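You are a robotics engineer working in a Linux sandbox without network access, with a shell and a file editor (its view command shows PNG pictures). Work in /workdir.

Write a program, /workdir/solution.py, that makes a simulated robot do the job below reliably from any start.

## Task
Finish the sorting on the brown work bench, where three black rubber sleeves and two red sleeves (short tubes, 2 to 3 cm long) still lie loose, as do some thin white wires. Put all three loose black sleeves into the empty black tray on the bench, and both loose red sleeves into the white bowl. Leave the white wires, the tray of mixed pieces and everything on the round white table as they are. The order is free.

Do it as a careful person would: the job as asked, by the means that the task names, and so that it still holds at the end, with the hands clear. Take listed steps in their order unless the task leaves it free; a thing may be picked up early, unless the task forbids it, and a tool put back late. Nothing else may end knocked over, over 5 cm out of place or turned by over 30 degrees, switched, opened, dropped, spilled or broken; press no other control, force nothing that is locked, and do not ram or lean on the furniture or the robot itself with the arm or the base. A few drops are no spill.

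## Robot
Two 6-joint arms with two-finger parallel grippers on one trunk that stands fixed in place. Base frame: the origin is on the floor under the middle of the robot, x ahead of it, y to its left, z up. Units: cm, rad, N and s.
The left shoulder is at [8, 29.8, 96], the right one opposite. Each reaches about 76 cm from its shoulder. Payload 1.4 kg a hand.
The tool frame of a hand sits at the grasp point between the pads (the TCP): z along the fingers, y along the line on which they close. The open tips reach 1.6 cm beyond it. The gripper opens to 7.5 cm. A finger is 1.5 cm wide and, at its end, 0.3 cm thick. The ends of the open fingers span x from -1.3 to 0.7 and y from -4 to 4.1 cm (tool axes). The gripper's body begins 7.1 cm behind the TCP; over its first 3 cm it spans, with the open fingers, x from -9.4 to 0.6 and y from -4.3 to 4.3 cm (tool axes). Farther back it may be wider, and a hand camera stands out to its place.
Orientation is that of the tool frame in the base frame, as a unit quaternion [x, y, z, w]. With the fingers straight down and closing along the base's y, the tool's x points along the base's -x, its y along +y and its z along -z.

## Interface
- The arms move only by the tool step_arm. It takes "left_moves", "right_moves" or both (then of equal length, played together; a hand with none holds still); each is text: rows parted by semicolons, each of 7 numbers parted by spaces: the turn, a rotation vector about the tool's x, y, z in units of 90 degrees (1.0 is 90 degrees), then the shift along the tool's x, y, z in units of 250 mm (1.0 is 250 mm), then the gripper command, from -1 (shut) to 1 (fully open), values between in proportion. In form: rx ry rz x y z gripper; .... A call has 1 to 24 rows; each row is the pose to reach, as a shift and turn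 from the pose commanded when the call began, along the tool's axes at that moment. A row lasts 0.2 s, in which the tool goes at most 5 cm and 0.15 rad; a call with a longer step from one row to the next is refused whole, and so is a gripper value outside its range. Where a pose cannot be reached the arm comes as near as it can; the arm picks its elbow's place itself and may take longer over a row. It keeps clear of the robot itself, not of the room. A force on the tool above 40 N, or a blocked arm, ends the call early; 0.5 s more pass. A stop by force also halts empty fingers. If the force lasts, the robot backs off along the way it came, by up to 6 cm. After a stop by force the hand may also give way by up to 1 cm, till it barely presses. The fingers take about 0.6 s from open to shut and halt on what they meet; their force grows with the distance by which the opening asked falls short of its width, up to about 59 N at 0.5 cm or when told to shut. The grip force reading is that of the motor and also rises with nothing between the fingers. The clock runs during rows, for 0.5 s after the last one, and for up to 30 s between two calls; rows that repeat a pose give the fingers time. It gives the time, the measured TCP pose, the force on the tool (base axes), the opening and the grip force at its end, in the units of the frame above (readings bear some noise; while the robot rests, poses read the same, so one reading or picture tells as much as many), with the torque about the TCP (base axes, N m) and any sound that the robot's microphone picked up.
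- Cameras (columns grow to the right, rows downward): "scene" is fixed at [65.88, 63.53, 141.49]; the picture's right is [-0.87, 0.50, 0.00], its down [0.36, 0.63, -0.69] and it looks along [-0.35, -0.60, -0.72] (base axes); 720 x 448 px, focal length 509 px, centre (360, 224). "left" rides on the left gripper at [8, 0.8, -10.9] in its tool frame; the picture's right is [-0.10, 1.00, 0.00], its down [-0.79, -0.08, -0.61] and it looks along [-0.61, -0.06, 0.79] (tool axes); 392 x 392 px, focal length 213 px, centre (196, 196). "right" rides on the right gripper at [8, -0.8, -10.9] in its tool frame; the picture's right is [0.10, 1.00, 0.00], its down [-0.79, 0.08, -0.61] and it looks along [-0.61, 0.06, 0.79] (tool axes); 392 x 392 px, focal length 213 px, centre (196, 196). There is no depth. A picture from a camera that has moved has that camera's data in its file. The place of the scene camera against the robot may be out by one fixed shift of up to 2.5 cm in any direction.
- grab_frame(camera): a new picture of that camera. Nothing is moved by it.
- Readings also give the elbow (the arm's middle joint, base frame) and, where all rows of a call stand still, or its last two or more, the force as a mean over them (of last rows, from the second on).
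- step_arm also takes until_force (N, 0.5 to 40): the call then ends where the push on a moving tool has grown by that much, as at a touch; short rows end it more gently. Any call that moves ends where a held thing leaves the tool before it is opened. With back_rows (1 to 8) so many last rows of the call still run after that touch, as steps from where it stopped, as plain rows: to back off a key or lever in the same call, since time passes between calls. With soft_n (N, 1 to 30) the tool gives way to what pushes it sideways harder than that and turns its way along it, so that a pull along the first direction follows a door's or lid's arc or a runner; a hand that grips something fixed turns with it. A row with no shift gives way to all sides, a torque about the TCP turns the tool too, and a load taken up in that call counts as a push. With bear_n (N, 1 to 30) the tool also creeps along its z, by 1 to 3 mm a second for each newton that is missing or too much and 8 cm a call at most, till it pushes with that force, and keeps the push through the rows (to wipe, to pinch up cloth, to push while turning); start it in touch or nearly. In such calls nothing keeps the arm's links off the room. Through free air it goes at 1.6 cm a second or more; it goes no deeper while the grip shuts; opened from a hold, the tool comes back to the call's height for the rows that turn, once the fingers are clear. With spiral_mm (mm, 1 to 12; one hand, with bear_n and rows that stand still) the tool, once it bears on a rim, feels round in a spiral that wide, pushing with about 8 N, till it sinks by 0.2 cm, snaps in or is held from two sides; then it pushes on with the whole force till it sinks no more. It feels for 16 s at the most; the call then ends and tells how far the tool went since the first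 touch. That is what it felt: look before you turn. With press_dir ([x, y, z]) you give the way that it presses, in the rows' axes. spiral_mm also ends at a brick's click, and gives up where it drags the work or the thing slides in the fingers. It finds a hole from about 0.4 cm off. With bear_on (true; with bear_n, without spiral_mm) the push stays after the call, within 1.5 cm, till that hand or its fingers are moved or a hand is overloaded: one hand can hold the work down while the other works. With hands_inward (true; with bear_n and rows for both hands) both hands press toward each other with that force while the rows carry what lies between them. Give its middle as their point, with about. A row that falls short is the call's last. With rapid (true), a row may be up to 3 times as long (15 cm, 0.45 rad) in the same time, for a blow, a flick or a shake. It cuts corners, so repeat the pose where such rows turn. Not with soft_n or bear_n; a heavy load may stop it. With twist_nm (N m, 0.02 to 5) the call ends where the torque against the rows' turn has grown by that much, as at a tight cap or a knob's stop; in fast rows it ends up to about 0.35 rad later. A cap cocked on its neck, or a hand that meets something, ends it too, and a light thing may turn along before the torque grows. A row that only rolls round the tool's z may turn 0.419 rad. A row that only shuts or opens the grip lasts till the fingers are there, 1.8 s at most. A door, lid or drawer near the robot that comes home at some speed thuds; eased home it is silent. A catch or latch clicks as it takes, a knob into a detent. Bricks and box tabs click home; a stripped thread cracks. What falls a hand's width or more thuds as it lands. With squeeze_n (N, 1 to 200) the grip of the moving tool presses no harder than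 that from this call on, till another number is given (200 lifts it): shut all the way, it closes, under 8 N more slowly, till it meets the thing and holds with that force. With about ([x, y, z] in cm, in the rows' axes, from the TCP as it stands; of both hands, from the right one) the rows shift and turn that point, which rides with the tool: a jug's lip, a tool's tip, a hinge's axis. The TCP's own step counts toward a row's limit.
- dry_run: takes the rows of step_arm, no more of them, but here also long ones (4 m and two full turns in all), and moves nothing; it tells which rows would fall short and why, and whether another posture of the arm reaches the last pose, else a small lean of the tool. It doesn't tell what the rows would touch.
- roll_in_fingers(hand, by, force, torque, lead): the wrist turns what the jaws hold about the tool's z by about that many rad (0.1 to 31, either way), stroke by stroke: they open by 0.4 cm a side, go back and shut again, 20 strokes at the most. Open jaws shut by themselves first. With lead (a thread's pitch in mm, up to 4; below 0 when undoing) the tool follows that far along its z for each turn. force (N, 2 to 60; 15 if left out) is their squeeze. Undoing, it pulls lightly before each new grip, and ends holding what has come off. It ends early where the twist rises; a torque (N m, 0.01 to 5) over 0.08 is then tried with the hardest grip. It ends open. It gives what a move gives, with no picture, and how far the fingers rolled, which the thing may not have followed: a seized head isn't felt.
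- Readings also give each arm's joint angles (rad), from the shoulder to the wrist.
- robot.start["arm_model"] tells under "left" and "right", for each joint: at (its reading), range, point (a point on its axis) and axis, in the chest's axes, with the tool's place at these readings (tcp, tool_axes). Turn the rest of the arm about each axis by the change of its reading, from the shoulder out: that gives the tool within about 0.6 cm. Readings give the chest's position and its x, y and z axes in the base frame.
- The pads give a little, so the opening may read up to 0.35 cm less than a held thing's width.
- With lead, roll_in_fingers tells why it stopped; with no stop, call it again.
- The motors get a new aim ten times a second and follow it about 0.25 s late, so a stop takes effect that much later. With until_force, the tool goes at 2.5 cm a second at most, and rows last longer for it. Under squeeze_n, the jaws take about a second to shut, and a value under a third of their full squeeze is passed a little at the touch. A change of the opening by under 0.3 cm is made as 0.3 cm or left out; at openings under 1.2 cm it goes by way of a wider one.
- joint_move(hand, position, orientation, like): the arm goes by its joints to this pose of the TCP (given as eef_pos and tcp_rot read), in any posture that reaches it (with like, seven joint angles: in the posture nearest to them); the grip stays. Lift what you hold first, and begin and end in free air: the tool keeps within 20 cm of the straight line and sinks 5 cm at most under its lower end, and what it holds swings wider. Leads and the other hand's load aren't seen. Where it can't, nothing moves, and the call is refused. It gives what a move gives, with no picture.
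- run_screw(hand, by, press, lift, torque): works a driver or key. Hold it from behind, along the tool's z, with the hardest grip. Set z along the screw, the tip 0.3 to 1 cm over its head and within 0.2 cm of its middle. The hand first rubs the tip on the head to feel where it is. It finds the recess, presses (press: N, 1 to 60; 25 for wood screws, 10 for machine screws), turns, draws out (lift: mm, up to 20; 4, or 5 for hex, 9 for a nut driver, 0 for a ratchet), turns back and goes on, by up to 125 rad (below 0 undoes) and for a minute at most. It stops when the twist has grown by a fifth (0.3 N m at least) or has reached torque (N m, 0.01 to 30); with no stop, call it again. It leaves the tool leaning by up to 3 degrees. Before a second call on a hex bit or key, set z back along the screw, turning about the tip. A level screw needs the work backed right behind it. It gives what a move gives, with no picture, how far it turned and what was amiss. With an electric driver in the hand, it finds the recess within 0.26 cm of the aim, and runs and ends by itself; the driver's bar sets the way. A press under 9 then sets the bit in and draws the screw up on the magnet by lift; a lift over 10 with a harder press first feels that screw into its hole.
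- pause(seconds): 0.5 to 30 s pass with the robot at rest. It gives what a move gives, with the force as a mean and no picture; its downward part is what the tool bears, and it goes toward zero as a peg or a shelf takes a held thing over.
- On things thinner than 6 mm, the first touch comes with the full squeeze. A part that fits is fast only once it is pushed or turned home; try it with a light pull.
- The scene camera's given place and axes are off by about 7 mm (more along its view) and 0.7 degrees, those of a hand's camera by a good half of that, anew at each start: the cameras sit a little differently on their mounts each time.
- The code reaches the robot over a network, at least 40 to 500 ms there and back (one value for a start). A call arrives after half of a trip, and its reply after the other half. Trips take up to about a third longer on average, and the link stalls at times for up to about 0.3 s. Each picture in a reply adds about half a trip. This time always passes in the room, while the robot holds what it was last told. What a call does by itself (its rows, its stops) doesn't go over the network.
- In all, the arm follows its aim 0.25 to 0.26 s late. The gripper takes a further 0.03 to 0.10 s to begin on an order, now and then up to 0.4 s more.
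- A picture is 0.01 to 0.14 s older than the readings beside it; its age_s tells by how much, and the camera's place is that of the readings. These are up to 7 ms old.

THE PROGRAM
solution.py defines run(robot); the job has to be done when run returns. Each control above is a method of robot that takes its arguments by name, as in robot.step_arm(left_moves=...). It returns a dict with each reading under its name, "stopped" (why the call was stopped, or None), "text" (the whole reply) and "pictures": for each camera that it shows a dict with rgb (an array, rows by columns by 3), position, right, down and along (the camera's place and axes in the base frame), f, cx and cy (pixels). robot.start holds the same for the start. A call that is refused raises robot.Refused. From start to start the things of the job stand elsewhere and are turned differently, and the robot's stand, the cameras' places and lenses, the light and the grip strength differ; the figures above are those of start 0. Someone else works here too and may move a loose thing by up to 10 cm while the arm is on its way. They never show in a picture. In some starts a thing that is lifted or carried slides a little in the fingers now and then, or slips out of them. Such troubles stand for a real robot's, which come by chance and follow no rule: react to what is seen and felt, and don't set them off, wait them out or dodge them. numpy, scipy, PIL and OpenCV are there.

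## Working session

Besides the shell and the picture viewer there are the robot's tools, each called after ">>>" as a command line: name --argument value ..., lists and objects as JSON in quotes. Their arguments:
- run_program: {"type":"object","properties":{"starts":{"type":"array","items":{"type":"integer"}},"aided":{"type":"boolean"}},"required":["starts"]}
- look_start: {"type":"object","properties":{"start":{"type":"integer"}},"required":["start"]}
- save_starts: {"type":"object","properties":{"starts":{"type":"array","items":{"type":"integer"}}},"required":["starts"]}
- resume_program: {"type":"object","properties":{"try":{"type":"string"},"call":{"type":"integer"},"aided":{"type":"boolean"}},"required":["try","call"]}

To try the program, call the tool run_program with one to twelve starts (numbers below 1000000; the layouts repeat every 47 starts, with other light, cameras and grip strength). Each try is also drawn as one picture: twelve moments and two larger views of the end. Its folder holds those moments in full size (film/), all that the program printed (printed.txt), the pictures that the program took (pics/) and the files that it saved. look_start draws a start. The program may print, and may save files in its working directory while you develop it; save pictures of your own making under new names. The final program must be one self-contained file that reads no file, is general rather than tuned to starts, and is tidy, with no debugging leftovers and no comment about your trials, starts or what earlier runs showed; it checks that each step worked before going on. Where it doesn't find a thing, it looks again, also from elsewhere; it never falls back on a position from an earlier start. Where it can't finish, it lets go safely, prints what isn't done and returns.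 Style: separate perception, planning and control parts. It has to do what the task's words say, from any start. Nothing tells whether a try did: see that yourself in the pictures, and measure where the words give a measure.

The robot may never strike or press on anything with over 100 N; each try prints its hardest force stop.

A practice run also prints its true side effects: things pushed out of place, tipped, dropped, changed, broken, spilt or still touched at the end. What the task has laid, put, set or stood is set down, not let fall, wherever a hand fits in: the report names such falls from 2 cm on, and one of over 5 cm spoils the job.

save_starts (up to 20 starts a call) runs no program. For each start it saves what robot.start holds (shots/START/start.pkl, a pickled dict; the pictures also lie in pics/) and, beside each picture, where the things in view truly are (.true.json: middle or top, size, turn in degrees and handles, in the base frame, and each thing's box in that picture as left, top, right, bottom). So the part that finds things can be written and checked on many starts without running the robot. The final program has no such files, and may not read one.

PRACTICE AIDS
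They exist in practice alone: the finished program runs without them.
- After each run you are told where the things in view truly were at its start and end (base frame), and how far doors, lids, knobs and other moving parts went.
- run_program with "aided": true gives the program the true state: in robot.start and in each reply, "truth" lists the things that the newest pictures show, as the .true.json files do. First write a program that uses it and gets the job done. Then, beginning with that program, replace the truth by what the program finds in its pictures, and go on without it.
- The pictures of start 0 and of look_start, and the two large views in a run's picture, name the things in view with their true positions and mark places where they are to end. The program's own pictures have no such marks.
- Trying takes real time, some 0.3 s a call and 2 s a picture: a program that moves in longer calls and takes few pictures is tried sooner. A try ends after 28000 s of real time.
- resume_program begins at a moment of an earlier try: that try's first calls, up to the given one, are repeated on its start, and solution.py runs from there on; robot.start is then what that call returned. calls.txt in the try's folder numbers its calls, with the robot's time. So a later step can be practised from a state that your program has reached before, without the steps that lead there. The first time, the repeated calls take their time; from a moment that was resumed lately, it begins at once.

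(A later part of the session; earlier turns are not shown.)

```bash
cd /workdir && ls && wc -l src/*.py dev/*.py && cat build.sh && cat src/a_geometry.py
```

```text
__pycache__
build.sh
dev
pics
runs
shots
solution.py
src
start0
   213 src/a_geometry.py
   222 src/b1_detect.py
   281 src/b2_world.py
   259 src/c_plan.py
   118 src/d_control.py
   273 src/e_task.py
    27 dev/base.py
    11 dev/c1.py
    25 dev/camerr.py
    15 dev/collect.py
    38 dev/e1.py
    26 dev/e2.py
    28 dev/e3.py
    20 dev/e4.py
     5 dev/ed.py
    65 dev/f1.py
    11 dev/g1.py
    31 dev/g2.py
    34 dev/hook.py
    44 dev/kin.py
    10 dev/mont.py
    17 dev/ov.py
    21 dev/p1.py
    17 dev/p2.py
    30 dev/p3.py
    27 dev/p4.py
    31 dev/p5.py
    12 dev/p6.py
    18 dev/pl.py
     8 dev/show.py
    13 dev/t1.py
    10 dev/t2.py
    12 dev/tru.py
    11 dev/v1.py
    21 dev/v2.py
  2004 total
#!/bin/bash
# ./build.sh dev|final
cd /workdir
if [ "$1" = final ]; then cat src/*.py | grep -v '#DBG' > solution.py; else cat src/*.py dev/hook.py > solution.py; fi
python3 -m py_compile solution.py && wc -l solution.py
"""Sort the loose sleeves on the bench: black ones into the empty tray, red ones into the bowl.

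The readings of the arms are some degrees off, so the program first calibrates both arms and
all cameras on the small things that lie on the bench. It then looks again before every grasp
and every release, and feels for the surface instead of trusting a height.

Lengths are in cm and angles in rad. A posture is the six angles of an arm.
"""
import contextlib
import itertools
from dataclasses import dataclass, field

import cv2
import numpy as np
from scipy.ndimage import distance_transform_edt, map_coordinates
from scipy.spatial import cKDTree
from scipy.spatial.transform import Rotation

# ---------------------------------------------------------------------------------------------
# The job and the sizes of its things
# ---------------------------------------------------------------------------------------------

BENCH_Z = 72.0
SIDES = {"left": 1, "right": -1}
JOB = {"black": ("tray", 3), "red": ("bowl", 2)}
LENGTH = {"black": 2.9, "red": 2.3, "wire": 5.8}
RADIUS = {"black": 0.57, "red": 0.37, "wire": 0.14}
WORK_AREA = np.array([[26.0, -56.0], [92.0, 56.0]])
UP = np.array([0.0, 0.0, 1.0])


# ---------------------------------------------------------------------------------------------
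# Geometry
# ---------------------------------------------------------------------------------------------

def turn(axis, angle):
    """Rotation matrices about base axis 0, 1 or 2, for an array of angles."""
    angle = np.asarray(angle, float)
    i, j = (axis + 1) % 3, (axis + 2) % 3
    matrix = np.zeros(angle.shape + (3, 3))
    matrix[..., axis, axis] = 1
    matrix[..., i, i] = matrix[..., j, j] = np.cos(angle)
    matrix[..., j, i] = np.sin(angle)
    matrix[..., i, j] = -np.sin(angle)
    return matrix


def small_turn(angles):
    return turn(0, angles[..., 0]) @ turn(1, angles[..., 1]) @ turn(2, angles[..., 2])


def hand_axes(bearing, tilt, swing, roll):
    """Tool axes: fingers down, tilted outward along the bearing, swung to the left, rolled."""
    down = np.diag([-1.0, 1.0, -1.0])
    return turn(2, bearing) @ turn(1, -tilt) @ turn(0, swing) @ down @ turn(2, roll)


def rotate(axes, vector):
    return (axes @ np.asarray(vector, float)[..., None])[..., 0]


def norm(vectors):
    return np.linalg.norm(vectors, axis=-1)


def heading(angle):
    return np.stack([np.cos(angle), np.sin(angle)], -1)


def at_height(xy, z):
    xy = np.asarray(xy, float)
    return np.concatenate([xy, np.broadcast_to(z, xy.shape[:-1])[..., None]], -1)


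class Kinematics:
    """Closed-form kinematics of one arm, for arrays of postures or poses.

    A posture is: bearing, rise of the upper arm, elbow, wrist pitch, swing and roll.
    """

    JOINTS = [0, 1, 3, 4, 5, 6]

    def __init__(self, model, chest):
        points = np.array(model["point"])[self.JOINTS] + chest
        axes = np.array(model["axis"])[self.JOINTS]
        tcp = np.array(model["tcp"]) + chest
        tool = Rotation.from_matrix(np.array(model["tool_axes"]).T).as_matrix()
        wrist = points[4] + axes[4] * ((points[5] - points[4]) @ axes[4])
        self.base = points[0] * [1, 1, 0]
        self.wrist_in_tool = tool.T @ (wrist - tcp)
        chain = np.array([*points[1:4], wrist]) - self.base
        chain = chain @ np.cross(axes[1], UP) + 1j * chain[:, 2]
        self.shoulder, self.links = chain[0], np.abs(np.diff(chain))
        sense = np.sign([axes[0, 2], -1, -1, -1, axes[4] @ np.cross(tool[:, 2], axes[1]),
                         axes[5] @ tool[:, 2]])
        travel = (np.array(model["range"]).T - model["at"])[:, self.JOINTS] * sense
        self.low, self.high = self.inverse(tcp, tool) + np.sort(travel, axis=0)

    def joints(self, posture):
        """Places of the shoulder, the elbow, the forearm's end and the wrist."""
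        links = self.links * np.exp(1j * np.cumsum(posture[..., 1:4], -1))
        chain = self.shoulder + np.cumsum(np.insert(links, 0, 0, axis=-1), -1)
        outward = heading(posture[..., 0])[..., None, :]
        return self.base + at_height(chain.real[..., None] * outward, chain.imag)

    def forward(self, posture):
        tilt = posture[..., 1:4].sum(-1) + np.pi / 2
        axes = hand_axes(posture[..., 0], tilt, posture[..., 4], posture[..., 5])
        return self.joints(posture)[..., 3, :] - axes @ self.wrist_in_tool, axes

    def inverse(self, position, axes):
        """The posture for a tool pose; the elbow is straight where the pose is too far."""
        wrist = position + axes @ self.wrist_in_tool - self.base
        bearing = np.arctan2(wrist[..., 1], wrist[..., 0])
        local = turn(2, -bearing) @ axes
        tilt = np.arctan2(local[..., 0, 2], -local[..., 2, 2])
        swing = np.arcsin(np.clip(local[..., 1, 2], -1, 1))
        roll = np.arctan2(local[..., 1, 0], local[..., 1, 1])
        pitch = tilt - np.pi / 2
        upper, fore, last = self.links
        span = norm(wrist[..., :2]) + 1j * wrist[..., 2] - last * np.exp(1j * pitch) - self.shoulder
        cosine = (np.abs(span) ** 2 - upper ** 2 - fore ** 2) / (2 * upper * fore)
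        bend = np.arccos(np.clip(cosine, -1, 1))
        rise = np.angle(span) + np.arctan2(fore * np.sin(bend), upper + fore * np.cos(bend))
        return np.stack([bearing, rise, -bend, pitch - rise + bend, swing, roll], -1)

    def leeway(self, posture):
        """How far a posture is from the nearest joint limit or from a stretched elbow."""
        limits = np.minimum(posture - self.low, self.high - posture).min(-1)
        return np.minimum(limits, -posture[..., 2] - 0.2)

    def sag(self, posture):
        """How far the joints give under the arm's own weight, unseen by the motors."""
        reach = norm((self.joints(posture)[..., 3, :] - self.base)[..., :2])
        give = np.zeros_like(posture)
        give[..., 1] = -0.0005 * (reach - 37)
        give[..., 3] = -0.016 * np.cos(posture[..., 1:4].sum(-1))
        give[..., 4] = -0.016 * posture[..., 4]
        return give

    def bearing(self, xy):
        offset = np.asarray(xy)[..., :2] - self.base[:2]
        return np.arctan2(offset[..., 1], offset[..., 0])


def gripper_blocks(opening):
    """The fingers and their rail as blocks of 2 x 2 x 2 corners, in the tool frame."""
    finger = [(1.6, -0.8, 0.5, 0.25), (0.4, -1.4, 0.5, 0.45), (-1.2, -3.0, 0.55, 0.75),
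              (-4.2, -5.8, 0.6, 2.0), (-6.0, -9.2, 0.6, 2.7), (-7.1, -9.4, 0.6, 2.7)]
    stacks = [[(z, back, front, side * opening / 2, side * (opening / 2 + thickness))
               for z, back, front, thickness in finger] for side in (-1, 1)]
    stacks.append([(z, -9.4, 0.6, -4.4, 4.4) for z in (-7.1, -10.0)])
    return np.array([[[[(x, y, z) for y in sides] for x in (back, front)]
                      for z, back, front, *sides in pair]
                     for stack in stacks for pair in zip(stack, stack[1:])])


@dataclass(frozen=True)
class VesselShape:
    """An open vessel whose rim is a rounded square; one with no straight part is round."""
    straight: float
    corner: float
    profile: tuple

    @property
    def height(self):
        return self.profile[-1][1]

    @property
    def floor(self):
        return self.profile[0][1]

    def outside(self, local):
        """Distance beyond the rim of points in the vessel's own plan; negative inside."""
        excess = np.abs(local) - self.straight
        return norm(np.maximum(excess, 0)) + np.minimum(excess.max(-1), 0) - self.corner

    def surface(self, outside):
        """Height of the vessel's upper surface over the bench."""
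        return np.interp(outside, *zip(*self.profile), right=0)

    def outline(self, grow=0.0):
        arc = self.straight + (self.corner + grow) * heading(np.linspace(0, np.pi / 2, 12))
        quarter = np.vstack([arc[0] * [1, 0], arc, arc[-1] * [0, 1]]) @ [1, 1j]
        run = np.concatenate([[0], np.cumsum(np.abs(np.diff(quarter)))])
        quarter = np.interp((np.arange(14) + 0.5) / 14 * run[-1], run, quarter)
        points = np.concatenate([quarter * 1j ** k for k in range(4)])
        return np.column_stack([points.real, points.imag])


VESSELS = {
    "bowl": VesselShape(0.0, 7.5, ((-4.5, 0.9), (-3.0, 1.8), (-1.8, 3.2), (-0.9, 5.0),
                                   (-0.4, 6.8), (0.0, 6.8))),
    "tray": VesselShape(6.9, 1.75, ((-2.0, 0.4), (-0.9, 5.5), (0.0, 5.5))),
}
VESSELS["mixed"] = VESSELS["tray"]


def sighted_height(kind):
    """Height of the point by which a thing is located: a sleeve's middle, a rim's centre."""
    return BENCH_Z + (VESSELS[kind].height if kind in VESSELS else RADIUS[kind])


def placed(plan, poses, z):
    """Points of a plan, laid at poses (x, y, yaw) and at a height."""
    points = plan @ [1, 1j] * np.exp(1j * poses[..., 2:]) + poses[..., :1] + 1j * poses[..., 1:2]
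    return at_height(np.stack([points.real, points.imag], -1), z)


def grid(*axes):
    return np.stack(np.meshgrid(*axes, indexing="ij"), -1).reshape(-1, len(axes))
```

```bash
cd /workdir && cat src/b1_detect.py
```

```text
# ---------------------------------------------------------------------------------------------
# Perception: finding things in one picture
# ---------------------------------------------------------------------------------------------

MIN_SLEEVE, MIN_VESSEL = 0.55, 0.6


@dataclass
class Camera:
    position: np.ndarray
    axes: np.ndarray
    focal: float
    centre: np.ndarray

    def depth(self, points):
        return (points - self.position) @ self.axes[:, 2]

    def project(self, points):
        local = (points - self.position[..., None, :]) @ self.axes
        return local[..., :2] / np.maximum(local[..., 2:], 0.5) * self.focal + self.centre

    def on_plane(self, pixels, z):
        rays = at_height((pixels - self.centre) / self.focal, 1.0) @ self.axes.T
        return self.position + rays * (z - self.position[2]) / np.minimum(rays[..., 2:], -1e-3)


@dataclass
class Sighting:
    kind: str
    pixel: np.ndarray
    yaw: float
    score: float


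def in_work_area(points):
    return ((points[..., :2] > WORK_AREA[0]) & (points[..., :2] < WORK_AREA[1])).all(-1)


def climb(score, poses, steps):
    """Refine the best of some poses (x, y, yaw) on ever finer grids."""
    for step in steps:
        best = poses[score(poses, step[0]).argmax()]
        poses = best + grid(*[np.arange(-2, 3)] * 3) * [step[0], step[0], step[1]] / 2
    scores = score(poses, steps[-1][0])
    return poses[scores.argmax()], scores.max()


class Picture:
    """A camera frame, with a mask of the parts in which the bench is not hidden."""

    def __init__(self, rgb, camera):
        self.camera = camera
        colour = cv2.GaussianBlur(np.asarray(rgb, np.float32), (0, 0), 0.8) + 6
        self.red, self.green, self.blue = colour.transpose(2, 0, 1)
        self.warmth = np.log(2 * self.red / (self.green + self.blue))
        self.light = np.log(self.blue)
        self.free = np.ones(self.light.shape, np.uint8)

    def hide_solid(self, corners, margin):
        corners = corners[self.camera.depth(corners) > 1]
        if len(corners):
            hull = cv2.convexHull(self.camera.project(corners).round().astype(np.int32))
            cv2.fillConvexPoly(self.free, hull, 0)
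            cv2.polylines(self.free, [hull], True, 0, 2 * margin)

    def sample(self, image, points):
        pixels = self.camera.project(points)
        return map_coordinates(image, [pixels[..., 1], pixels[..., 0]], np.float32, order=1)

    def shows(self, points):
        """Whether a sleeve at each of the points would be plain to see."""
        around = points[:, None] + at_height(grid([-1.5, 0, 1.5], [-1.5, 0, 1.5]), 0.0)
        rays = self.camera.position - points
        return ((self.sample(self.free, around).min(-1) > 0.9) & (rays[:, 2] > 0.4 * norm(rays))
                & (self.camera.focal > 3.8 * self.camera.depth(points)))

    def _sighting(self, kind, pose, score):
        pixel = self.camera.project(at_height([pose[:2]], sighted_height(kind)))[0]
        return Sighting(kind, pixel, pose[2], score)

    def find_vessel(self, kind, near=None):
        """Fit a rim: the bowl is brighter than the bench, a tray greyer.

        The empty tray is told from the one of mixed pieces by its smooth inside.
        """
        shape, z = VESSELS[kind], sighted_height(kind)
        feature = self.light / 0.4 if kind == "bowl" else -self.warmth / 0.12
        rough = np.abs(self.light - cv2.medianBlur(self.light, 5)) > 0.07
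        unlike = (rough | (self.warmth > np.median(self.warmth[self.free > 0]) + 0.05)) * 1.0
        middle = grid(np.linspace(-4.5, 4.5, 8), np.linspace(-4.5, 4.5, 8))

        def score(poses, reach):
            inner, outer = (placed(shape.outline(d), poses, z) for d in (-reach, reach))
            seen = self.sample(self.free, inner) * self.sample(self.free, outer)
            edge = np.tanh(self.sample(feature, inner) - self.sample(feature, outer))
            clutter = self.sample(unlike * self.free, placed(middle, poses, z)).mean(-1)
            if kind == "mixed":
                clutter = 2 * np.maximum(0.3 - clutter, 0)
            return (edge * seen).mean(-1) / np.maximum(seen.mean(-1), 0.7) - clutter

        low, high = WORK_AREA + [[10, -9], [0, 9]] if near is None else (near - 14, near + 14)
        poses = grid(np.arange(low[0], high[0], 1.4), np.arange(low[1], high[1], 1.4),
                     np.arange(0, np.pi / 2, 0.175) if shape.straight else [0])
        pose, quality = climb(score, poses, [(1.1, 0.14), (0.6, 0.07), (0.35, 0.035), (0.3, 0.02)])
        return self._sighting(kind, pose, quality), pose

    def hide_vessel(self, kind, pose):
        shape = VESSELS[kind]
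        levels = [(shape.profile[0][0] + 1, 0), (-0.5, shape.height / 2), (0.2, shape.height)]
        self.hide_solid(np.vstack([placed(shape.outline(grow), pose, BENCH_Z + height)
                                   for grow, height in levels]), 1)

    def find_small_things(self):
        """Sightings of sleeves and of single wires, and the pixels of all wires."""
        rows, columns = np.indices(self.free.shape)
        bench = in_work_area(self.camera.on_plane(np.dstack([columns, rows]), BENCH_Z))
        bench &= self.free > 0
        if not bench.any():
            return [], np.zeros((0, 2))

        def contrast(image, resolution):
            offset = (image - np.median(image[bench])) / resolution
            levels = np.clip(offset * self.free + 128.5, 0, 255).astype(np.uint8)
            return (offset + 128 - cv2.medianBlur(levels, 51)) * resolution

        grey, bright = -contrast(self.warmth, 0.005), contrast(self.light, 0.015)
        redness = (self.red - 1.8 * self.green + 0.8 * self.blue) / np.exp(self.light - bright)
        red = np.clip((contrast(redness, 0.01) - 0.15) / 0.4, 0, 1)
        black = np.clip((grey - 0.05) / 0.14, 0, 1)
        white = np.clip((bright - 0.5) / 0.3, 0, 1)
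        wires, litter = self._find_wires((bright > 0.45) & (grey > 0.08) & bench)
        return (self._find_sleeves("black", black * (1 - white), black, bench)
                + self._find_sleeves("red", red, np.maximum(red, white), bench) + wires), litter

    def _silhouette(self, kind, poses, along, across, margin):
        """Points on the silhouettes of lying sleeves, given as fractions of their half sizes."""
        centres = at_height(poses[:, :2], sighted_height(kind))
        axes = at_height(heading(poses[:, 2]), 0.0)
        sight = centres - self.camera.position
        sight /= norm(sight)[:, None]
        side = np.cross(axes, sight)
        sine = norm(side)[:, None]
        side /= sine
        bulge = RADIUS[kind] * np.sqrt(np.abs(1 - sine ** 2) * (1 - across ** 2))
        lengthwise = along * (LENGTH[kind] / 2 * sine + bulge + margin)
        return (centres[:, None] + lengthwise[..., None] * np.cross(sight, side)[:, None]
                + (across * (RADIUS[kind] + margin))[:, None] * side[:, None])

    def _find_sleeves(self, kind, colour, not_bench, bench):
        inside = grid(np.linspace(-0.88, 0.88, 7), [-0.75, -0.25, 0.25, 0.75]).T
        spread = np.linspace(-0.75, 0.75, 5)
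        around = np.vstack([grid([-1, 1], spread, [0.12, 0.3, 0.55]),
                            grid(spread, [-1, 1], [0.12, 0.3, 0.55])]).T
        colour, not_bench = colour * self.free, np.where(self.free, not_bench, 0.4)

        def score(poses, _):
            return (self.sample(colour, self._silhouette(kind, poses, *inside, 0)).mean(-1)
                    - self.sample(not_bench, self._silhouette(kind, poses, *around)).mean(-1))

        blobs = cv2.GaussianBlur(colour, (0, 0), 2) - cv2.GaussianBlur(not_bench, (0, 0), 14)
        peaks = (blobs == cv2.dilate(blobs, np.ones((11, 11)))) & (blobs > 0.3) & bench
        seeds = np.argwhere(peaks)[np.argsort(-blobs[peaks])[:40], ::-1]
        nearby = grid(np.arange(-1.2, 1.3, 0.4), np.arange(-1.2, 1.3, 0.4), np.arange(0, 3.1, 0.39))
        fits = [climb(score, nearby + [x, y, 0], [(0.35, 0.35), (0.16, 0.16), (0.06, 0.06)])
                for x, y, _ in self.camera.on_plane(seeds, sighted_height(kind))]
        kept = []
        for pose, quality in sorted(fits, key=lambda fit: -fit[1]):
            if quality > MIN_SLEEVE and all(norm(pose[:2] - other[:2]) > 1.5 for other, _ in kept):
                kept.append((pose, quality))
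        return [self._sighting(kind, pose, quality) for pose, quality in kept]

    def _find_wires(self, mask):
        count, labels, stats, _ = cv2.connectedComponentsWithStats(mask.astype(np.uint8))
        thickness = cv2.distanceTransform(mask.astype(np.uint8), cv2.DIST_L2, 3)
        wires, litter = [], [np.zeros((0, 2))]
        for label in np.flatnonzero(stats[1:count, cv2.CC_STAT_AREA] > 12) + 1:
            blob = labels == label
            pixels = np.argwhere(blob)[:, ::-1]
            points = self.camera.on_plane(pixels, sighted_height("wire"))
            middle = points.mean(0)
            axes = np.linalg.eigh(np.cov(points[:, :2].T))[1]
            local = (points - middle)[:, :2] @ axes
            width, length = np.ptp(local, axis=0)
            radius = (thickness[blob].max() - 1) * self.camera.depth(middle) / self.camera.focal
            if length < 3.5 or radius > 0.4:
                continue
            litter.append(pixels[::3])
            if abs(length - LENGTH["wire"]) < 0.7 and width < 1.3 and self.shows(points).all():
                centre = middle[:2] + axes[:, 1] * (local[:, 1].min() + length / 2)
                wires.append(self._sighting("wire", [*centre, 0.0], 1.0))
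        return wires, np.vstack(litter)


def camera_shift(mount, frames):
    """How far a hand camera sits from its given place, judged by the outline of the fingers.

    frames holds pictures of the empty hand with their openings; the shift is in camera axes.
    """
    edges = [((0.48, 0.25, 1.6), (0.53, 0.72, -1.16), 8, 1),
             ((0.53, 0.72, -1.16), (0.57, 1.96, -4.2), 12, 1),
             ((0.45, 0.05, 1.6), (-0.79, 0.0, 1.6), 4, -1),
             ((-0.79, 0.0, 1.6), (-4.58, 0.18, -2.8), 14, -1)]
    points = np.vstack([np.linspace(a, b, count) for a, b, count, _ in edges])
    outward = np.vstack([[(0, sense, 0)] * count for _, _, count, sense in edges])
    pictures = [Picture(rgb, mount) for rgb, _ in frames]
    features = [np.log(picture.red) + picture.warmth for picture in pictures]

    def score(shifts, reach):
        total = 0
        for feature, (_, opening) in zip(features, frames):
            for mirror in ([1, 1, 1], [1, -1, 1]):
                rims = [(points + outward * d + [0, opening / 2, 0]) * mirror for d in (reach, -reach)]
                pixels = mount.project(np.array(rims)[:, None] - (shifts @ mount.axes.T)[:, None])
                beside, finger = map_coordinates(feature, [pixels[..., 1], pixels[..., 0]], order=1)
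                total = total + np.tanh((beside - finger) / 0.8).mean(-1)
        return total

    across = np.arange(-1.35, 1.4, 0.15)
    shifts = grid(across, across, np.arange(-1.2, 1.3, 0.4))
    return climb(score, shifts, [(0.18, 0.4), (0.1, 0.2), (0.06, 0.1)])[0]
```

```bash
cd /workdir && cat src/b2_world.py
```

```text
# ---------------------------------------------------------------------------------------------
# Perception: one estimate of the robot's errors and of where the things lie
# ---------------------------------------------------------------------------------------------

@dataclass(eq=False)
class Thing:
    """Something seen at rest. Once it has moved, it is a new thing."""
    kind: str
    xy: np.ndarray
    yaw: float
    column: int
    ground: float = BENCH_Z
    seen: int = 0
    missed: int = 0
    tries: int = 0
    present: bool = True

    @property
    def pose(self):
        return np.array([*self.xy, self.yaw])

    @property
    def point(self):
        return at_height(self.xy, sighted_height(self.kind) + self.ground - BENCH_Z)

    def in_plan(self, points):
        return (points[..., :2] - self.xy) @ turn(2, self.yaw)[:2, :2]


@dataclass
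class View:
    source: str
    posture: np.ndarray
    pixels: dict = field(default_factory=dict)


class WorldModel:
    """Bundle adjustment over all pictures and touches.

    The scene camera has an unknown shift and turn. Each arm has unknown joint offsets, a shift,
    and a shift and turn of its camera on the hand.
    """

    SCENE_PRIOR = [1.5] * 3 + [0.012] * 3
    ARM_PRIOR = [0.012, 0.012, 0.022, 0.075, 0.03, 0.05] + [0.3, 0.3, 0.4, 0.08, 0.08, 0.3] + [0.008] * 3
    PRIOR = np.array(SCENE_PRIOR + ARM_PRIOR * 2)
    ERRORS = {"scene": slice(0, 6), "left": slice(6, 21), "right": slice(21, 36)}
    SIGHTING_ERROR = {"black": 0.1, "red": 0.08, "wire": 0.18, "bowl": 0.2, "tray": 0.2,
                      "mixed": 0.6}
    JOINT_PLAY = np.array([0.003, 0.001, 0.0015, 0.003, 0.003, 0.003])
    TOUCH_ERROR = 0.12

    def __init__(self, start, arms):
        self.kinematics = {side: arm.kinematics for side, arm in arms.items()}
        self.mounts, self.home = {}, {}
        for source, data in start["pictures"].items():
            position = np.array(data["position"])
            axes = np.column_stack([data["right"], data["down"], data["along"]])
            if source in arms:
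                kinematics = self.kinematics[source]
                tcp, tool = kinematics.forward(arms[source].posture)
                position, axes = tool.T @ (position - tcp), tool.T @ axes
                self.home[source] = kinematics.inverse(kinematics.base + [34, 0, 85],
                                                       hand_axes(0, 0, 0, 0))
            self.mounts[source] = Camera(position, axes, data["f"],
                                         np.array([data["cx"], data["cy"]]) - 0.5)
        self.shifts = {source: np.zeros(3) for source in self.mounts}
        self.finger_frames = {side: [] for side in arms}
        self.errors = np.zeros(len(self.PRIOR))
        self.covariance = np.diag(self.PRIOR ** 2)
        self.things, self.views, self.touches, self.litter = [], [], [], []

    def present(self, *kinds):
        return [t for t in self.things if t.present and (not kinds or t.kind in kinds)]

    def vessel(self, kind):
        return next(iter(self.present(kind)), None)

    def _shift(self, side, errors):
        """The joint offsets turn the hand, but leave it in place in the middle of its range."""
        forward, home = self.kinematics[side].forward, self.home[side]
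        return errors[..., 6:9] + forward(home)[0] - forward(home + errors[..., :6])[0]

    def tool_pose(self, side, posture, errors=None):
        """Where the tool truly is when the motors read a posture."""
        errors = self.errors[self.ERRORS[side]] if errors is None else errors
        kinematics, posture = self.kinematics[side], posture + errors[..., :6]
        position, axes = kinematics.forward(posture + kinematics.sag(posture))
        return position + self._shift(side, errors), axes

    def posture_for(self, side, position, axes):
        """What the motors must read for the tool to be truly at a pose."""
        errors = self.errors[self.ERRORS[side]]
        posture = self.kinematics[side].inverse(position - self._shift(side, errors), axes)
        return posture - self.kinematics[side].sag(posture) - errors[:6]

    def camera(self, source, posture, errors=None):
        errors = self.errors[self.ERRORS[source]] if errors is None else errors
        mount = self.mounts[source]
        position = mount.position + rotate(mount.axes, self.shifts[source] + errors[..., -6:-3])
        axes = small_turn(errors[..., -3:])
        if source in SIDES:
            tcp, tool = self.tool_pose(source, posture, errors)
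            position, axes = tcp + rotate(tool @ axes, position), tool @ axes
        return Camera(position, axes @ mount.axes, mount.focal, mount.centre)

    def predict(self, view, things):
        """Pixels of things in a view, their derivatives by all unknowns, and their noise."""
        part, step = self.ERRORS[view.source], 1e-5
        errors = self.errors[part]
        camera = self.camera(view.source, view.posture)
        varied = self.camera(view.source, view.posture, errors + step * np.eye(len(errors)))
        points = np.array([thing.point for thing in things])
        pixels = camera.project(points)
        slopes = np.zeros((len(things), 2, len(self.errors) + 2 * len(self.things)))
        slopes[:, :, part] = np.moveaxis(varied.project(points) - pixels, 0, -1) / step
        for axis, shift in enumerate(step * np.eye(3)[:2]):
            columns = [thing.column + axis for thing in things]
            slopes[range(len(things)), :, columns] = (camera.project(points + shift) - pixels) / step
        blur = np.array([self.SIGHTING_ERROR[thing.kind] for thing in things])
        noise = np.hypot(0.5, blur * camera.focal / np.maximum(camera.depth(points), 1))
        slopes, noise = slopes.reshape(2 * len(things), -1), np.diag(np.repeat(noise, 2) ** 2)
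        if view.source in SIDES:
            play = slopes[:, part][:, :6] * self.JOINT_PLAY
            noise += play @ play.T
        return pixels, slopes, noise

    def _residuals(self):
        """Weighted misfits with their derivatives; outliers count for little."""
        for view in self.views:
            if view.pixels:
                pixels, slopes, noise = self.predict(view, list(view.pixels))
                misfit = np.array(list(view.pixels.values())) - pixels
                noise += np.diag(np.repeat(norm(misfit) / 3, 2) ** 2)
                weight = np.linalg.inv(np.linalg.cholesky(noise))
                yield weight @ misfit.ravel(), weight @ slopes
        for side, posture, point, z in self.touches:
            part, step = self.ERRORS[side], 1e-5
            tcp, tool = self.tool_pose(side, posture, self.errors[part] + step * np.eye(16, 15, -1))
            heights = (tcp + tool @ point)[:, 2]
            slopes = np.zeros((1, len(self.errors) + 2 * len(self.things)))
            slopes[0, part] = (heights[1:] - heights[0]) / step
            weight = 1 / np.hypot(self.TOUCH_ERROR, (z - heights[0]) / 2.5)
            yield (z - heights[:1]) * weight, slopes * weight

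    def _solve(self):
        stiffness = np.concatenate([self.PRIOR ** -2, np.full(2 * len(self.things), 1e-3)])
        for _ in range(5):
            matrix = np.diag(stiffness)
            pull = -stiffness * np.pad(self.errors, (0, 2 * len(self.things)))
            for misfit, slopes in self._residuals():
                matrix += slopes.T @ slopes
                pull += slopes.T @ misfit
            self.covariance = np.linalg.inv(matrix)
            change = self.covariance @ pull
            self.errors = self.errors + change[:len(self.errors)]
            for thing in self.things:
                thing.xy = thing.xy + change[thing.column:thing.column + 2]
            if change @ pull < 0.05:
                return

    def _match(self, view, sightings):
        """The jointly most likely pairing of known things with sightings."""
        camera = self.camera(view.source, view.posture)
        things = [thing for thing in self.present() if camera.depth(thing.point) > 3
                  and (np.abs(camera.project(thing.point) / camera.centre - 1) < 1.3).all()]
        if not things or not sightings:
            return {}
        expected, slopes, noise = self.predict(view, things)
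        uncertainty = slopes @ self.covariance @ slopes.T + noise
        alike = np.array([[s.kind == thing.kind for s in sightings] for thing in things])
        pixels, each = np.array([s.pixel for s in sightings]), np.arange(len(things))

        def odds(mean, spread):
            own = spread.reshape(len(things), 2, len(things), 2)[each, :, each]
            misfit = pixels - mean[:, None]
            distance = (misfit @ np.linalg.inv(own) * misfit).sum(-1)
            return 11 - (distance + np.log(np.linalg.det(own))[:, None]) / 2

        def grow(i, j):
            mean, spread, left, pairs, total = expected, uncertainty, alike.copy(), {}, 0
            gains = odds(mean, spread)
            while gains[i, j] > 0:
                pairs[things[i]], total = sightings[j], total + gains[i, j]
                left[i, :] = left[:, j] = False
                rows = slice(2 * i, 2 * i + 2)
                gain = spread[:, rows] @ np.linalg.inv(spread[rows, rows])
                mean = mean + (gain @ (pixels[j] - mean[i])).reshape(-1, 2)
                spread = spread - gain @ spread[rows]
                spread[rows, rows] = np.eye(2)
                gains = np.where(left, odds(mean, spread), -1)
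                i, j = np.unravel_index(gains.argmax(), gains.shape)
            return total, pairs

        seeds = np.argwhere(alike & (odds(expected, uncertainty) > 0))
        return max((grow(*seed) for seed in seeds), key=lambda h: h[0], default=(0, {}))[1]

    def _hide_arm(self, picture, side, posture, opening, own):
        tcp, tool = self.tool_pose(side, posture)
        for block in gripper_blocks(opening):
            picture.hide_solid(tcp + block.reshape(-1, 3) @ tool.T, 5)
        if own:
            picture.free[int(picture.free.shape[0] * 0.75):] = 0
            return
        bones = [*self.kinematics[side].joints(posture), tcp + tool @ [-4.4, 0, -11],
                 tcp + tool @ [7, 0, -12]]
        cube = grid(*[[-3.5, 3.5]] * 3)
        for a, b in zip(bones, bones[1:]):
            picture.hide_solid(np.vstack([a + cube, b + cube]), 2)

    def _detect(self, view, rgb, hands):
        picture = Picture(rgb, self.camera(view.source, view.posture))
        for side, (posture, opening) in hands.items():
            self._hide_arm(picture, side, posture, opening, side == view.source)
        sightings = []
        for kind in VESSELS:
            known = self.vessel(kind)
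            sighting, pose = picture.find_vessel(kind, known and known.xy)
            if sighting.score > MIN_VESSEL:
                sightings.append(sighting)
                picture.hide_vessel(kind, pose)
            elif known:
                picture.hide_vessel(kind, known.pose)
        small, litter = picture.find_small_things()
        return picture, sightings + small, litter

    def observe(self, source, rgb, hands):
        """Take in a frame; returns its picture and where it shows which things.

        hands gives each arm's posture and opening. The frame is read again for as long as it
        changes the idea of where its own camera is.
        """
        view = View(source, hands[source][0] if source in hands else None)
        self.views.append(view)
        if source in hands and hands[source][1] > 2 and len(self.finger_frames[source]) < 7:
            self.finger_frames[source].append((rgb, hands[source][1]))
            self.shifts[source] = camera_shift(self.mounts[source], self.finger_frames[source])
        for _ in range(3):
            picture, sightings, litter = self._detect(view, rgb, hands)
            pairs = self._match(view, sightings)
            view.pixels = {thing: sighting.pixel for thing, sighting in pairs.items()}
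            self._solve()
            camera = self.camera(source, view.posture)
            if np.abs(camera.axes - picture.camera.axes).max() < 0.01:
                break
        for sighting in sightings:
            if not any(sighting is paired for paired in pairs.values()):
                pairs[self._add_thing(sighting, camera)] = sighting
        for thing, sighting in pairs.items():
            view.pixels[thing] = sighting.pixel
            thing.yaw, thing.missed = sighting.yaw, 0
            thing.seen = max(thing.seen + (source in SIDES), 1)
        for thing in self.present(*LENGTH):
            if thing not in pairs and picture.shows(thing.point[None])[0]:
                thing.missed += 1
                thing.present = thing.missed < min(thing.seen, 2)
        self.litter.append((view, litter))
        self._solve()
        camera = self.camera(source, view.posture)
        return picture, {thing: camera.on_plane(pixel, thing.point[2])[:2]
                         for thing, pixel in view.pixels.items()}

    def _add_thing(self, sighting, camera):
        xy = camera.on_plane(sighting.pixel, sighted_height(sighting.kind))[:2]
        for other in self.present(sighting.kind):
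            if other.kind in VESSELS or norm(other.xy - xy) < 1.2:
                other.present = False
        column = len(self.errors) + 2 * len(self.things)
        self.things.append(Thing(sighting.kind, xy, sighting.yaw, column))
        return self.things[-1]

    def note_touch(self, side, posture, point, z):
        """A point of the tool has met a level surface of known height."""
        self.touches.append((side, posture, point, z))
        self._solve()

    def wire_points(self):
        return np.vstack([self.camera(view.source, view.posture).on_plane(pixels, BENCH_Z + 0.14)
                          for view, pixels in self.litter])
```

```bash
cd /workdir && cat src/c_plan.py src/d_control.py
```

```text
# ---------------------------------------------------------------------------------------------
# Planning
# ---------------------------------------------------------------------------------------------

TRAVEL_Z = BENCH_Z + 9.5
HOVER = 4.5
PINCH = np.array([-0.15, 0.0, 1.2])
MARGINS = np.array([0.2, 0.55, 0.9, 1.4])


def hand_points(opening):
    """Points all over the gripper, its camera and the camera's stick, in the tool frame."""
    boxes = [grid([7.4, 10.6], [-2.3, 2.3], [-13.6, -10.6]), grid([0, 8], [-1, 1], [-13, -11.4])]
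    points = []
    for block in [*gripper_blocks(opening), *np.reshape(boxes, (-1, 2, 2, 2, 3))]:
        for axis in range(3):
            first, last = block.take(0, axis), block.take(-1, axis)
            block = np.linspace(first, last, 2 + int(norm(last - first).max() / 1.6), axis=axis)
        skin = np.ones(block.shape[:3], bool)
        skin[1:-1, 1:-1, 1:-1] = False
        points.append(block[skin])
    return np.unique(np.vstack(points).round(3), axis=0)


def lowest(axes, points):
    """Height over the TCP of the lowest of some points of the tool."""
    return (axes[..., 2, :] @ points.T).min(-1)


def sleeve_points(kind, centre, direction):
    return centre + np.linspace(-0.5, 0.5, 5)[:, None] * LENGTH[kind] * direction


def wall_table(shape):
    """Heights that clear a vessel's wall by each margin, from 9 cm inside its rim, mm by mm."""
    outside = np.arange(-90, 20) / 10
    wall = outside[(outside > shape.profile[0][0] + 0.15) & (outside <= 0)]
    room = MARGINS[:, None, None] ** 2 - (outside[:, None] - wall) ** 2
    return np.where(room >= 0, BENCH_Z + shape.surface(wall) + np.sqrt(np.abs(room)), 0).max(-1)


def shortfall(margin, least, ample):
    """A cost that is 0 for an ample margin, 1 at the least one and infinite below that."""
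    return np.where(margin < least, np.inf, (np.maximum(ample - margin, 0) / (ample - least)) ** 2)


def cheapest(costs, surcharge):
    """Index and cost of the best candidate; the slow surcharge is reckoned only as needed."""
    order, best, least = np.argsort(costs), None, np.inf
    for first in range(0, len(order), 100):
        batch = order[first:first + 100]
        if costs[batch[0]] >= least:
            break
        total = costs[batch] + surcharge(batch)
        if total.min() < least:
            best, least = batch[total.argmin()], total.min()
    return best, least


@dataclass
class Target:
    """A true tool pose at which the fingers shut or open, and their opening when open."""
    position: np.ndarray
    axes: np.ndarray
    opening: float
    cost: float

    @property
    def hover(self):
        return self.position - HOVER * self.axes[:, 2]


@dataclass
class Load:
    """A sleeve in the fingers, as points along its axis in the tool frame."""
    kind: str
    points: np.ndarray


class Planner:
    def __init__(self, world):
        self.world = world
        self.walls = {kind: wall_table(shape) for kind, shape in VESSELS.items()}
        self.hand = hand_points(3.0)

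    def _leeway(self, side, positions, axes, offsets):
        postures = [self.world.posture_for(side, positions + offset, axes) for offset in offsets]
        return self.world.kinematics[side].leeway(np.array(postures)).min(0)

    def _overlap(self, points):
        """For each margin, how far each set of points must rise to clear the vessels' walls."""
        rise = np.zeros((len(MARGINS), len(points)))
        for vessel in self.world.present(*VESSELS):
            if norm(points[:, 0, :2] - vessel.xy).min() < 36:
                outside = VESSELS[vessel.kind].outside(vessel.in_plan(points))
                heights = self.walls[vessel.kind].take((outside * 10 + 90.5).astype(int), 1, mode="clip")
                rise = np.maximum(rise, (heights - points[..., 2]).max(-1))
        return rise

    def _litter(self, sleeves):
        """A search tree over the wires and some sleeves."""
        points = [sleeve_points(s.kind, s.point, at_height(heading(s.yaw), 0.0)) for s in sleeves]
        return cKDTree(np.vstack([self.world.wire_points(), *points]))

    def grasp(self, side, sleeve, xy, posture):
        """The best way to pinch a sleeve: across it if possible, else by its two ends."""
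        options = [self._grasp(side, sleeve, xy, posture, endwise) for endwise in (False, True)]
        return min(filter(None, options), key=lambda target: target.cost, default=None)

    def _grasp(self, side, sleeve, xy, posture, endwise):
        width = LENGTH[sleeve.kind] if endwise else 2 * RADIUS[sleeve.kind]
        opening = width + 1.8
        hand = hand_points(opening)
        flip, skew, lean, tilt = np.radians(grid([0, 180], range(-24, 25, 12), range(-24, 25, 4),
                                                 range(-40, 41, 8))).T
        axes = (turn(2, sleeve.yaw + flip + skew + endwise * np.pi / 2) @ turn(0, lean)
                @ hand_axes(0, tilt, 0, 0))
        positions = at_height(xy - (axes @ PINCH)[:, :2], sleeve.ground - lowest(axes, hand))
        leeway = self._leeway(side, positions, axes, (-2 * UP, 3 * UP, -HOVER * axes[:, :, 2]))
        raised_tip = np.abs(np.sin(lean)) * (width + 0.3) / RADIUS[sleeve.kind]
        costs = (3 * endwise + (skew / 0.3) ** 2 + (tilt / 0.7) ** 2
                 + 4 * shortfall(-raised_tip, -1.25, 0) + 2 * shortfall(leeway, 0.04, 0.25)
                 + 0.3 * norm(self.world.posture_for(side, positions, axes) - posture))
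        litter = self._litter([s for s in self.world.present(*JOB) if norm(s.xy - xy) > 1.2])

        def surcharge(batch):
            points = positions[batch, None] + hand @ axes[batch].swapaxes(1, 2)
            sweep = [points - back * axes[batch, None, :, 2] for back in (0, HOVER / 2, HOVER)]
            tight = (self._overlap(np.hstack(sweep)) > 0).sum(0)
            nearest = litter.query(points[:, hand[:, 2] > -2])[0].min(-1)
            return np.array([0, 0.7, 3, 8, np.inf])[tight] + 12 * shortfall(nearest, 0, 1.5)

        best, cost = cheapest(costs, surcharge)
        return None if best is None else Target(positions[best], axes[best], opening, cost)

    @staticmethod
    def load(sleeve, xy, grasp):
        """How a sleeve will sit in the fingers once they have squared it up."""
        direction = at_height(heading(sleeve.yaw), 0.0) @ grasp.axes
        direction *= [0, 1, 0] if abs(direction[1]) > 0.7 else [1, 0, 1]
        centre = (at_height(xy, sleeve.point[2]) - grasp.position) @ grasp.axes * [1, 0, 1]
        return Load(sleeve.kind, sleeve_points(sleeve.kind, centre, direction / norm(direction)))

    def into_vessel(self, side, load, vessel, taken, posture):
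        """How to set a load down in a vessel, away from the spots of its plan that are taken."""
        shape = VESSELS[vessel.kind]
        plan = grid(np.arange(-6.3, 6.4, 0.9), np.arange(-6.3, 6.4, 0.9))
        plan = plan[shape.outside(plan) < -2.2]
        costs = 2 * shortfall(-shape.outside(plan), 2.2, 2.5 - shape.profile[0][0])
        for spot in taken:
            costs += 3 * shortfall(norm(plan - spot), 0, 4)
        spots = placed(plan, vessel.pose, BENCH_Z + shape.floor)
        return self._set_down(side, load, spots, costs, posture)

    def onto_bench(self, side, load, posture):
        """How to set a load down on a free part of the bench that both arms reach."""
        front = min(thing.xy[0] for thing in self.world.things if thing.seen > 2)
        spots = at_height(grid(max(front + 3, 38) + np.arange(0, 12, 2), range(-10, 11, 2)), BENCH_Z)
        costs = (0.15 * norm(spots[:, :2] - [40, 0])
                 + 8 * shortfall(self._litter(self.world.present(*JOB)).query(spots)[0], 3, 6))
        for vessel in self.world.present(*VESSELS):
            costs += 8 * shortfall(VESSELS[vessel.kind].outside(vessel.in_plan(spots)), 2, 6)
        return self._set_down(side, load, spots, costs, posture)

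    def _set_down(self, side, load, spots, spot_costs, posture):
        """Where the hand cannot get right down, it lets go from as low as it can."""
        radius = RADIUS[load.kind]
        opening = max(np.ptp(load.points[:, 1]), 2 * radius) + 1.1
        hand = hand_points(opening)
        body = np.vstack([hand, *(load.points + radius * d for d in [*np.eye(3), *-np.eye(3)])])
        index, tilt, swing, roll = grid(range(len(spots)), np.radians(range(0, 86, 5)),
                                        np.radians([-15, 0, 15]),
                                        np.radians([-100, -70, -40, -15, 0, 15, 40, 70, 100])).T
        spots = spots[index.astype(int)]
        axes = hand_axes(self.world.kinematics[side].bearing(spots), tilt, swing, roll)
        positions = at_height((spots - axes @ load.points.mean(0))[:, :2],
                              spots[:, 2] - lowest(axes, body[body[:, 2] > -1]))
        costs = (spot_costs[index.astype(int)] + (tilt / 0.9) ** 2 + (swing / 0.5) ** 2
                 + 1.5 * shortfall(self._leeway(side, positions, axes, (5 * UP,)), 0.04, 0.25)
                 + 0.3 * norm(self.world.posture_for(side, positions, axes) - posture))

        def surcharge(batch):
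            points = positions[batch, None] + body @ axes[batch].swapaxes(1, 2)
            headroom = points[:, body[:, 2] < -3, 2].min(-1) - BENCH_Z
            _, gap, _, roomy = np.maximum(self._overlap(points), MARGINS[:, None] + 0.3 - headroom)
            positions[batch, 2] += gap
            leeway = self._leeway(side, positions[batch], axes[batch], (-UP,))
            return 2.5 * gap + 0.8 * np.minimum(roomy - gap, 2) + 0.5 * shortfall(leeway, 0.04, 0.25)

        best, cost = cheapest(costs, surcharge)
        return None if best is None else Target(positions[best], axes[best], opening, cost)

    def raised(self, side, position, axes, height=TRAVEL_Z):
        """The posture high over a pose; the hand leans outward if it must."""
        kinematics = self.world.kinematics[side]
        outward = turn(2, kinematics.bearing(position))
        leaning = outward @ turn(1, -np.radians(range(0, 60, 2))) @ outward.T @ axes
        positions = position + (axes - leaning) @ PINCH
        positions[:, 2] = np.maximum(positions[:, 2], height - lowest(leaning, self.hand))
        postures = self.world.posture_for(side, positions, leaning)
        return postures[np.minimum(kinematics.leeway(postures), 0.04).argmax()]

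    def shaft(self, side, position, axes):
        """Postures straight up from just over a pose to the travel height."""
        bottom = position[2] + lowest(axes, self.hand)
        return [self.raised(side, position, axes, height)
                for height in np.linspace(min(bottom + 1.5, TRAVEL_Z), TRAVEL_Z, 4)]

    def route(self, side, start, goal):
        """Postures from one high posture to another, arched so that the hand never dips."""
        share = np.linspace(0, 1, 13)
        path = np.linspace(start, goal, len(share))
        for _ in range(40):
            positions, axes = self.world.tool_pose(side, path)
            heights = positions[:, 2] + lowest(axes, self.hand)
            if heights.min() > min(heights[0], heights[-1], TRAVEL_Z) - 0.3:
                break
            path[:, 1] += 0.01 * np.sin(np.pi * share)
        return list(path)

    def parking(self, side):
        kinematics, place = self.world.kinematics[side], np.array([22.0, 36 * SIDES[side], 97])
        return kinematics.inverse(place, hand_axes(kinematics.bearing(place), 0, 0, 0))

    def in_view(self, side, postures, points):
        """Which points a hand camera would see steeply enough, above or beside its gripper."""
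        camera = self.world.camera(side, postures)
        across, down = np.moveaxis(camera.project(points) / camera.centre - 1, -1, 0)
        rays = camera.position[..., None, :] - points
        return ((np.abs(across) < 0.85) & (down > -0.85) & (down < 0.7 * np.abs(across) - 0.3)
                & (rays[..., 2] > 0.55 * norm(rays)))

    def viewpoint(self, side, posture, points, worth):
        """The view that tells most about the arm's errors and about some points of the bench."""
        world, kinematics = self.world, self.world.kinematics[side]
        x, y, z, tilt, swing, roll = grid(range(32, 70, 7), range(-6, 37, 7), [88, 94],
                                          [-0.15, 0.15, 0.45, 0.75], [-0.2, 0.2],
                                          np.linspace(-1.8, 1.8, 9)).T
        places = np.column_stack([x, y * SIDES[side], z])
        axes = hand_axes(kinematics.bearing(places), tilt, swing, roll)
        postures = kinematics.inverse(places, axes)
        usable = (kinematics.leeway(postures) > 0.1) & (z + lowest(axes, self.hand) > TRAVEL_Z + 3)
        postures = postures[usable]
        marks = [thing for thing in world.present("bowl", "tray", *LENGTH) if not thing.missed]
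        visible = self.in_view(side, postures, np.array([t.point for t in marks]).reshape(-1, 3))
        value = self.in_view(side, postures, points) @ worth - 0.15 * norm(postures - posture)

        def information(index):
            things = list(itertools.compress(marks, visible[index]))
            if len(things) < 2:
                return -2
            _, slopes, noise = world.predict(View(side, postures[index]), things)
            before = slopes @ world.covariance @ slopes.T + noise
            return (np.linalg.slogdet(before)[1] - np.linalg.slogdet(noise)[1]) / 2

        shortlist = np.argsort(-(value + 0.5 * np.minimum(visible.sum(1), 5)))[:1200:2]
        return postures[max(shortlist, key=lambda index: value[index] + information(index))]


# ---------------------------------------------------------------------------------------------
# Control
# ---------------------------------------------------------------------------------------------

class Setback(Exception):
    """A step did not go as it was meant to."""


class Arm:
    """Moves one arm. Its postures are those that the motors read."""

    ROW_SHIFT, ROW_TURN, ROWS_PER_CALL = 3.5, 0.13, 22
    SQUEEZE = 14

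    def __init__(self, robot, side):
        self.robot, self.side, self.reading = robot, side, robot.start
        self.kinematics = Kinematics(robot.start["arm_model"][side],
                                     np.array(robot.start["chest position"]))
        self.command = self.posture
        self.grip = self.opening

    @property
    def position(self):
        return np.array(self.reading[self.side + "_eef_pos"])

    @property
    def posture(self):
        axes = Rotation.from_quat(self.reading[self.side + "_tcp_rot"]).as_matrix()
        return self.kinematics.inverse(self.position, axes)

    @property
    def opening(self):
        return self.reading[self.side + "_opening"]

    def _send(self, postures, **options):
        origin, frame = self.kinematics.forward(self.command)
        positions, axes = self.kinematics.forward(np.array(postures))
        rows = np.column_stack([Rotation.from_matrix(frame.T @ axes).as_rotvec() / (np.pi / 2),
                                (positions - origin) @ frame / 25,
                                np.full(len(postures), np.clip(self.grip / 3.75 - 1, -1, 1))])
        text = "; ".join(" ".join(f"{value:.5f}" for value in row) for row in rows)
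        self.reading = self.robot.step_arm(**{self.side + "_moves": text}, **options)
        self.command = postures[-1]
        if self.reading["stopped"] or norm(self.position - positions[-1]) > 4:
            self.command = self.posture
            raise Setback(self.reading["stopped"] or "the arm fell short")

    def follow(self, waypoints, pace=1.0):
        """Go through the postures, easing in and out."""
        path = np.array([self.command, *waypoints])
        path = np.concatenate([np.linspace(a, b, 40) for a, b in zip(path, path[1:])])
        positions, axes = self.kinematics.forward(path)
        turns = Rotation.from_matrix(axes[:-1].swapaxes(1, 2) @ axes[1:]).magnitude()
        steps = np.maximum(norm(np.diff(positions, axis=0)) / self.ROW_SHIFT, turns / self.ROW_TURN)
        progress = np.concatenate([[0], np.cumsum(steps / pace + 1e-9)])
        for count in itertools.count(1):
            speeds = np.minimum(np.minimum(np.arange(count) + 1, count - np.arange(count)) / 3, 1)
            if speeds.sum() >= progress[-1]:
                break
        marks = np.cumsum(speeds) / speeds.sum() * progress[-1]
        rows = np.column_stack([np.interp(marks, progress, angles) for angles in path.T])
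        for first in range(0, count, self.ROWS_PER_CALL):
            self._send(rows[first:first + self.ROWS_PER_CALL])

    def settle(self):
        """Wait until the hand has come to rest."""
        for _ in range(6):
            before = self.position
            self._send([self.command] * 2)
            if norm(self.position - before) < 0.06:
                return

    def anchor(self):
        """Rows are relative, so state the commanded pose outright wherever it may be in doubt."""
        position, axes = self.kinematics.forward(self.command)
        with contextlib.suppress(self.robot.Refused):
            self.reading = self.robot.joint_move(
                hand=self.side, position=position.tolist(),
                orientation=Rotation.from_matrix(axes).as_quat().tolist())

    def nudge(self, shift):
        kinematics = self.kinematics
        position, axes = kinematics.forward(self.command)
        posture = np.clip(kinematics.inverse(position + shift, axes),
                          kinematics.low + 0.015, kinematics.high - 0.015)
        if posture[2] > -0.1:
            raise Setback("the arm is stretched out")
        self._send([(self.command + posture) / 2, posture])

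    def feel_down(self, goal, overshoot):
        """Lower the hand in small steps to a goal and a little beyond; True if it met something.

        The force reading is too coarse for this: a touch shows as the hand no longer following.
        """
        aim, stalled = self.kinematics.forward(goal)[0], 0.0
        while self.position[2] > aim[2] - overshoot:
            before = self.position
            height = before[2] - aim[2]
            step = np.clip(height / 2.5, 0.35, 0.8)
            sideways = np.clip(0.5 * (aim - before)[:2], -0.3, 0.3) * (height > 0.4 and not stalled)
            self.nudge(at_height(sideways, -step))
            stalled = 0.0 if before[2] - self.position[2] > 0.28 * step else stalled + step
            lag = self.position[2] - self.kinematics.forward(self.command)[0][2]
            print('      feel', (self.position - aim).round(2), round(lag, 2), self.reading[self.side + '_contact_force']) #DBG
            if lag > 3 or (stalled > 1 and lag > 1.2 and height < 0.8):
                self.nudge(max(stalled - 0.6, 0.4) * UP)
                return True
        return False

        self.grip = opening
        self._send([self.command] * 5, squeeze_n=self.SQUEEZE)

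    @property
    def holding(self):
        return self.grip == 0 and self.opening > 0.4
```

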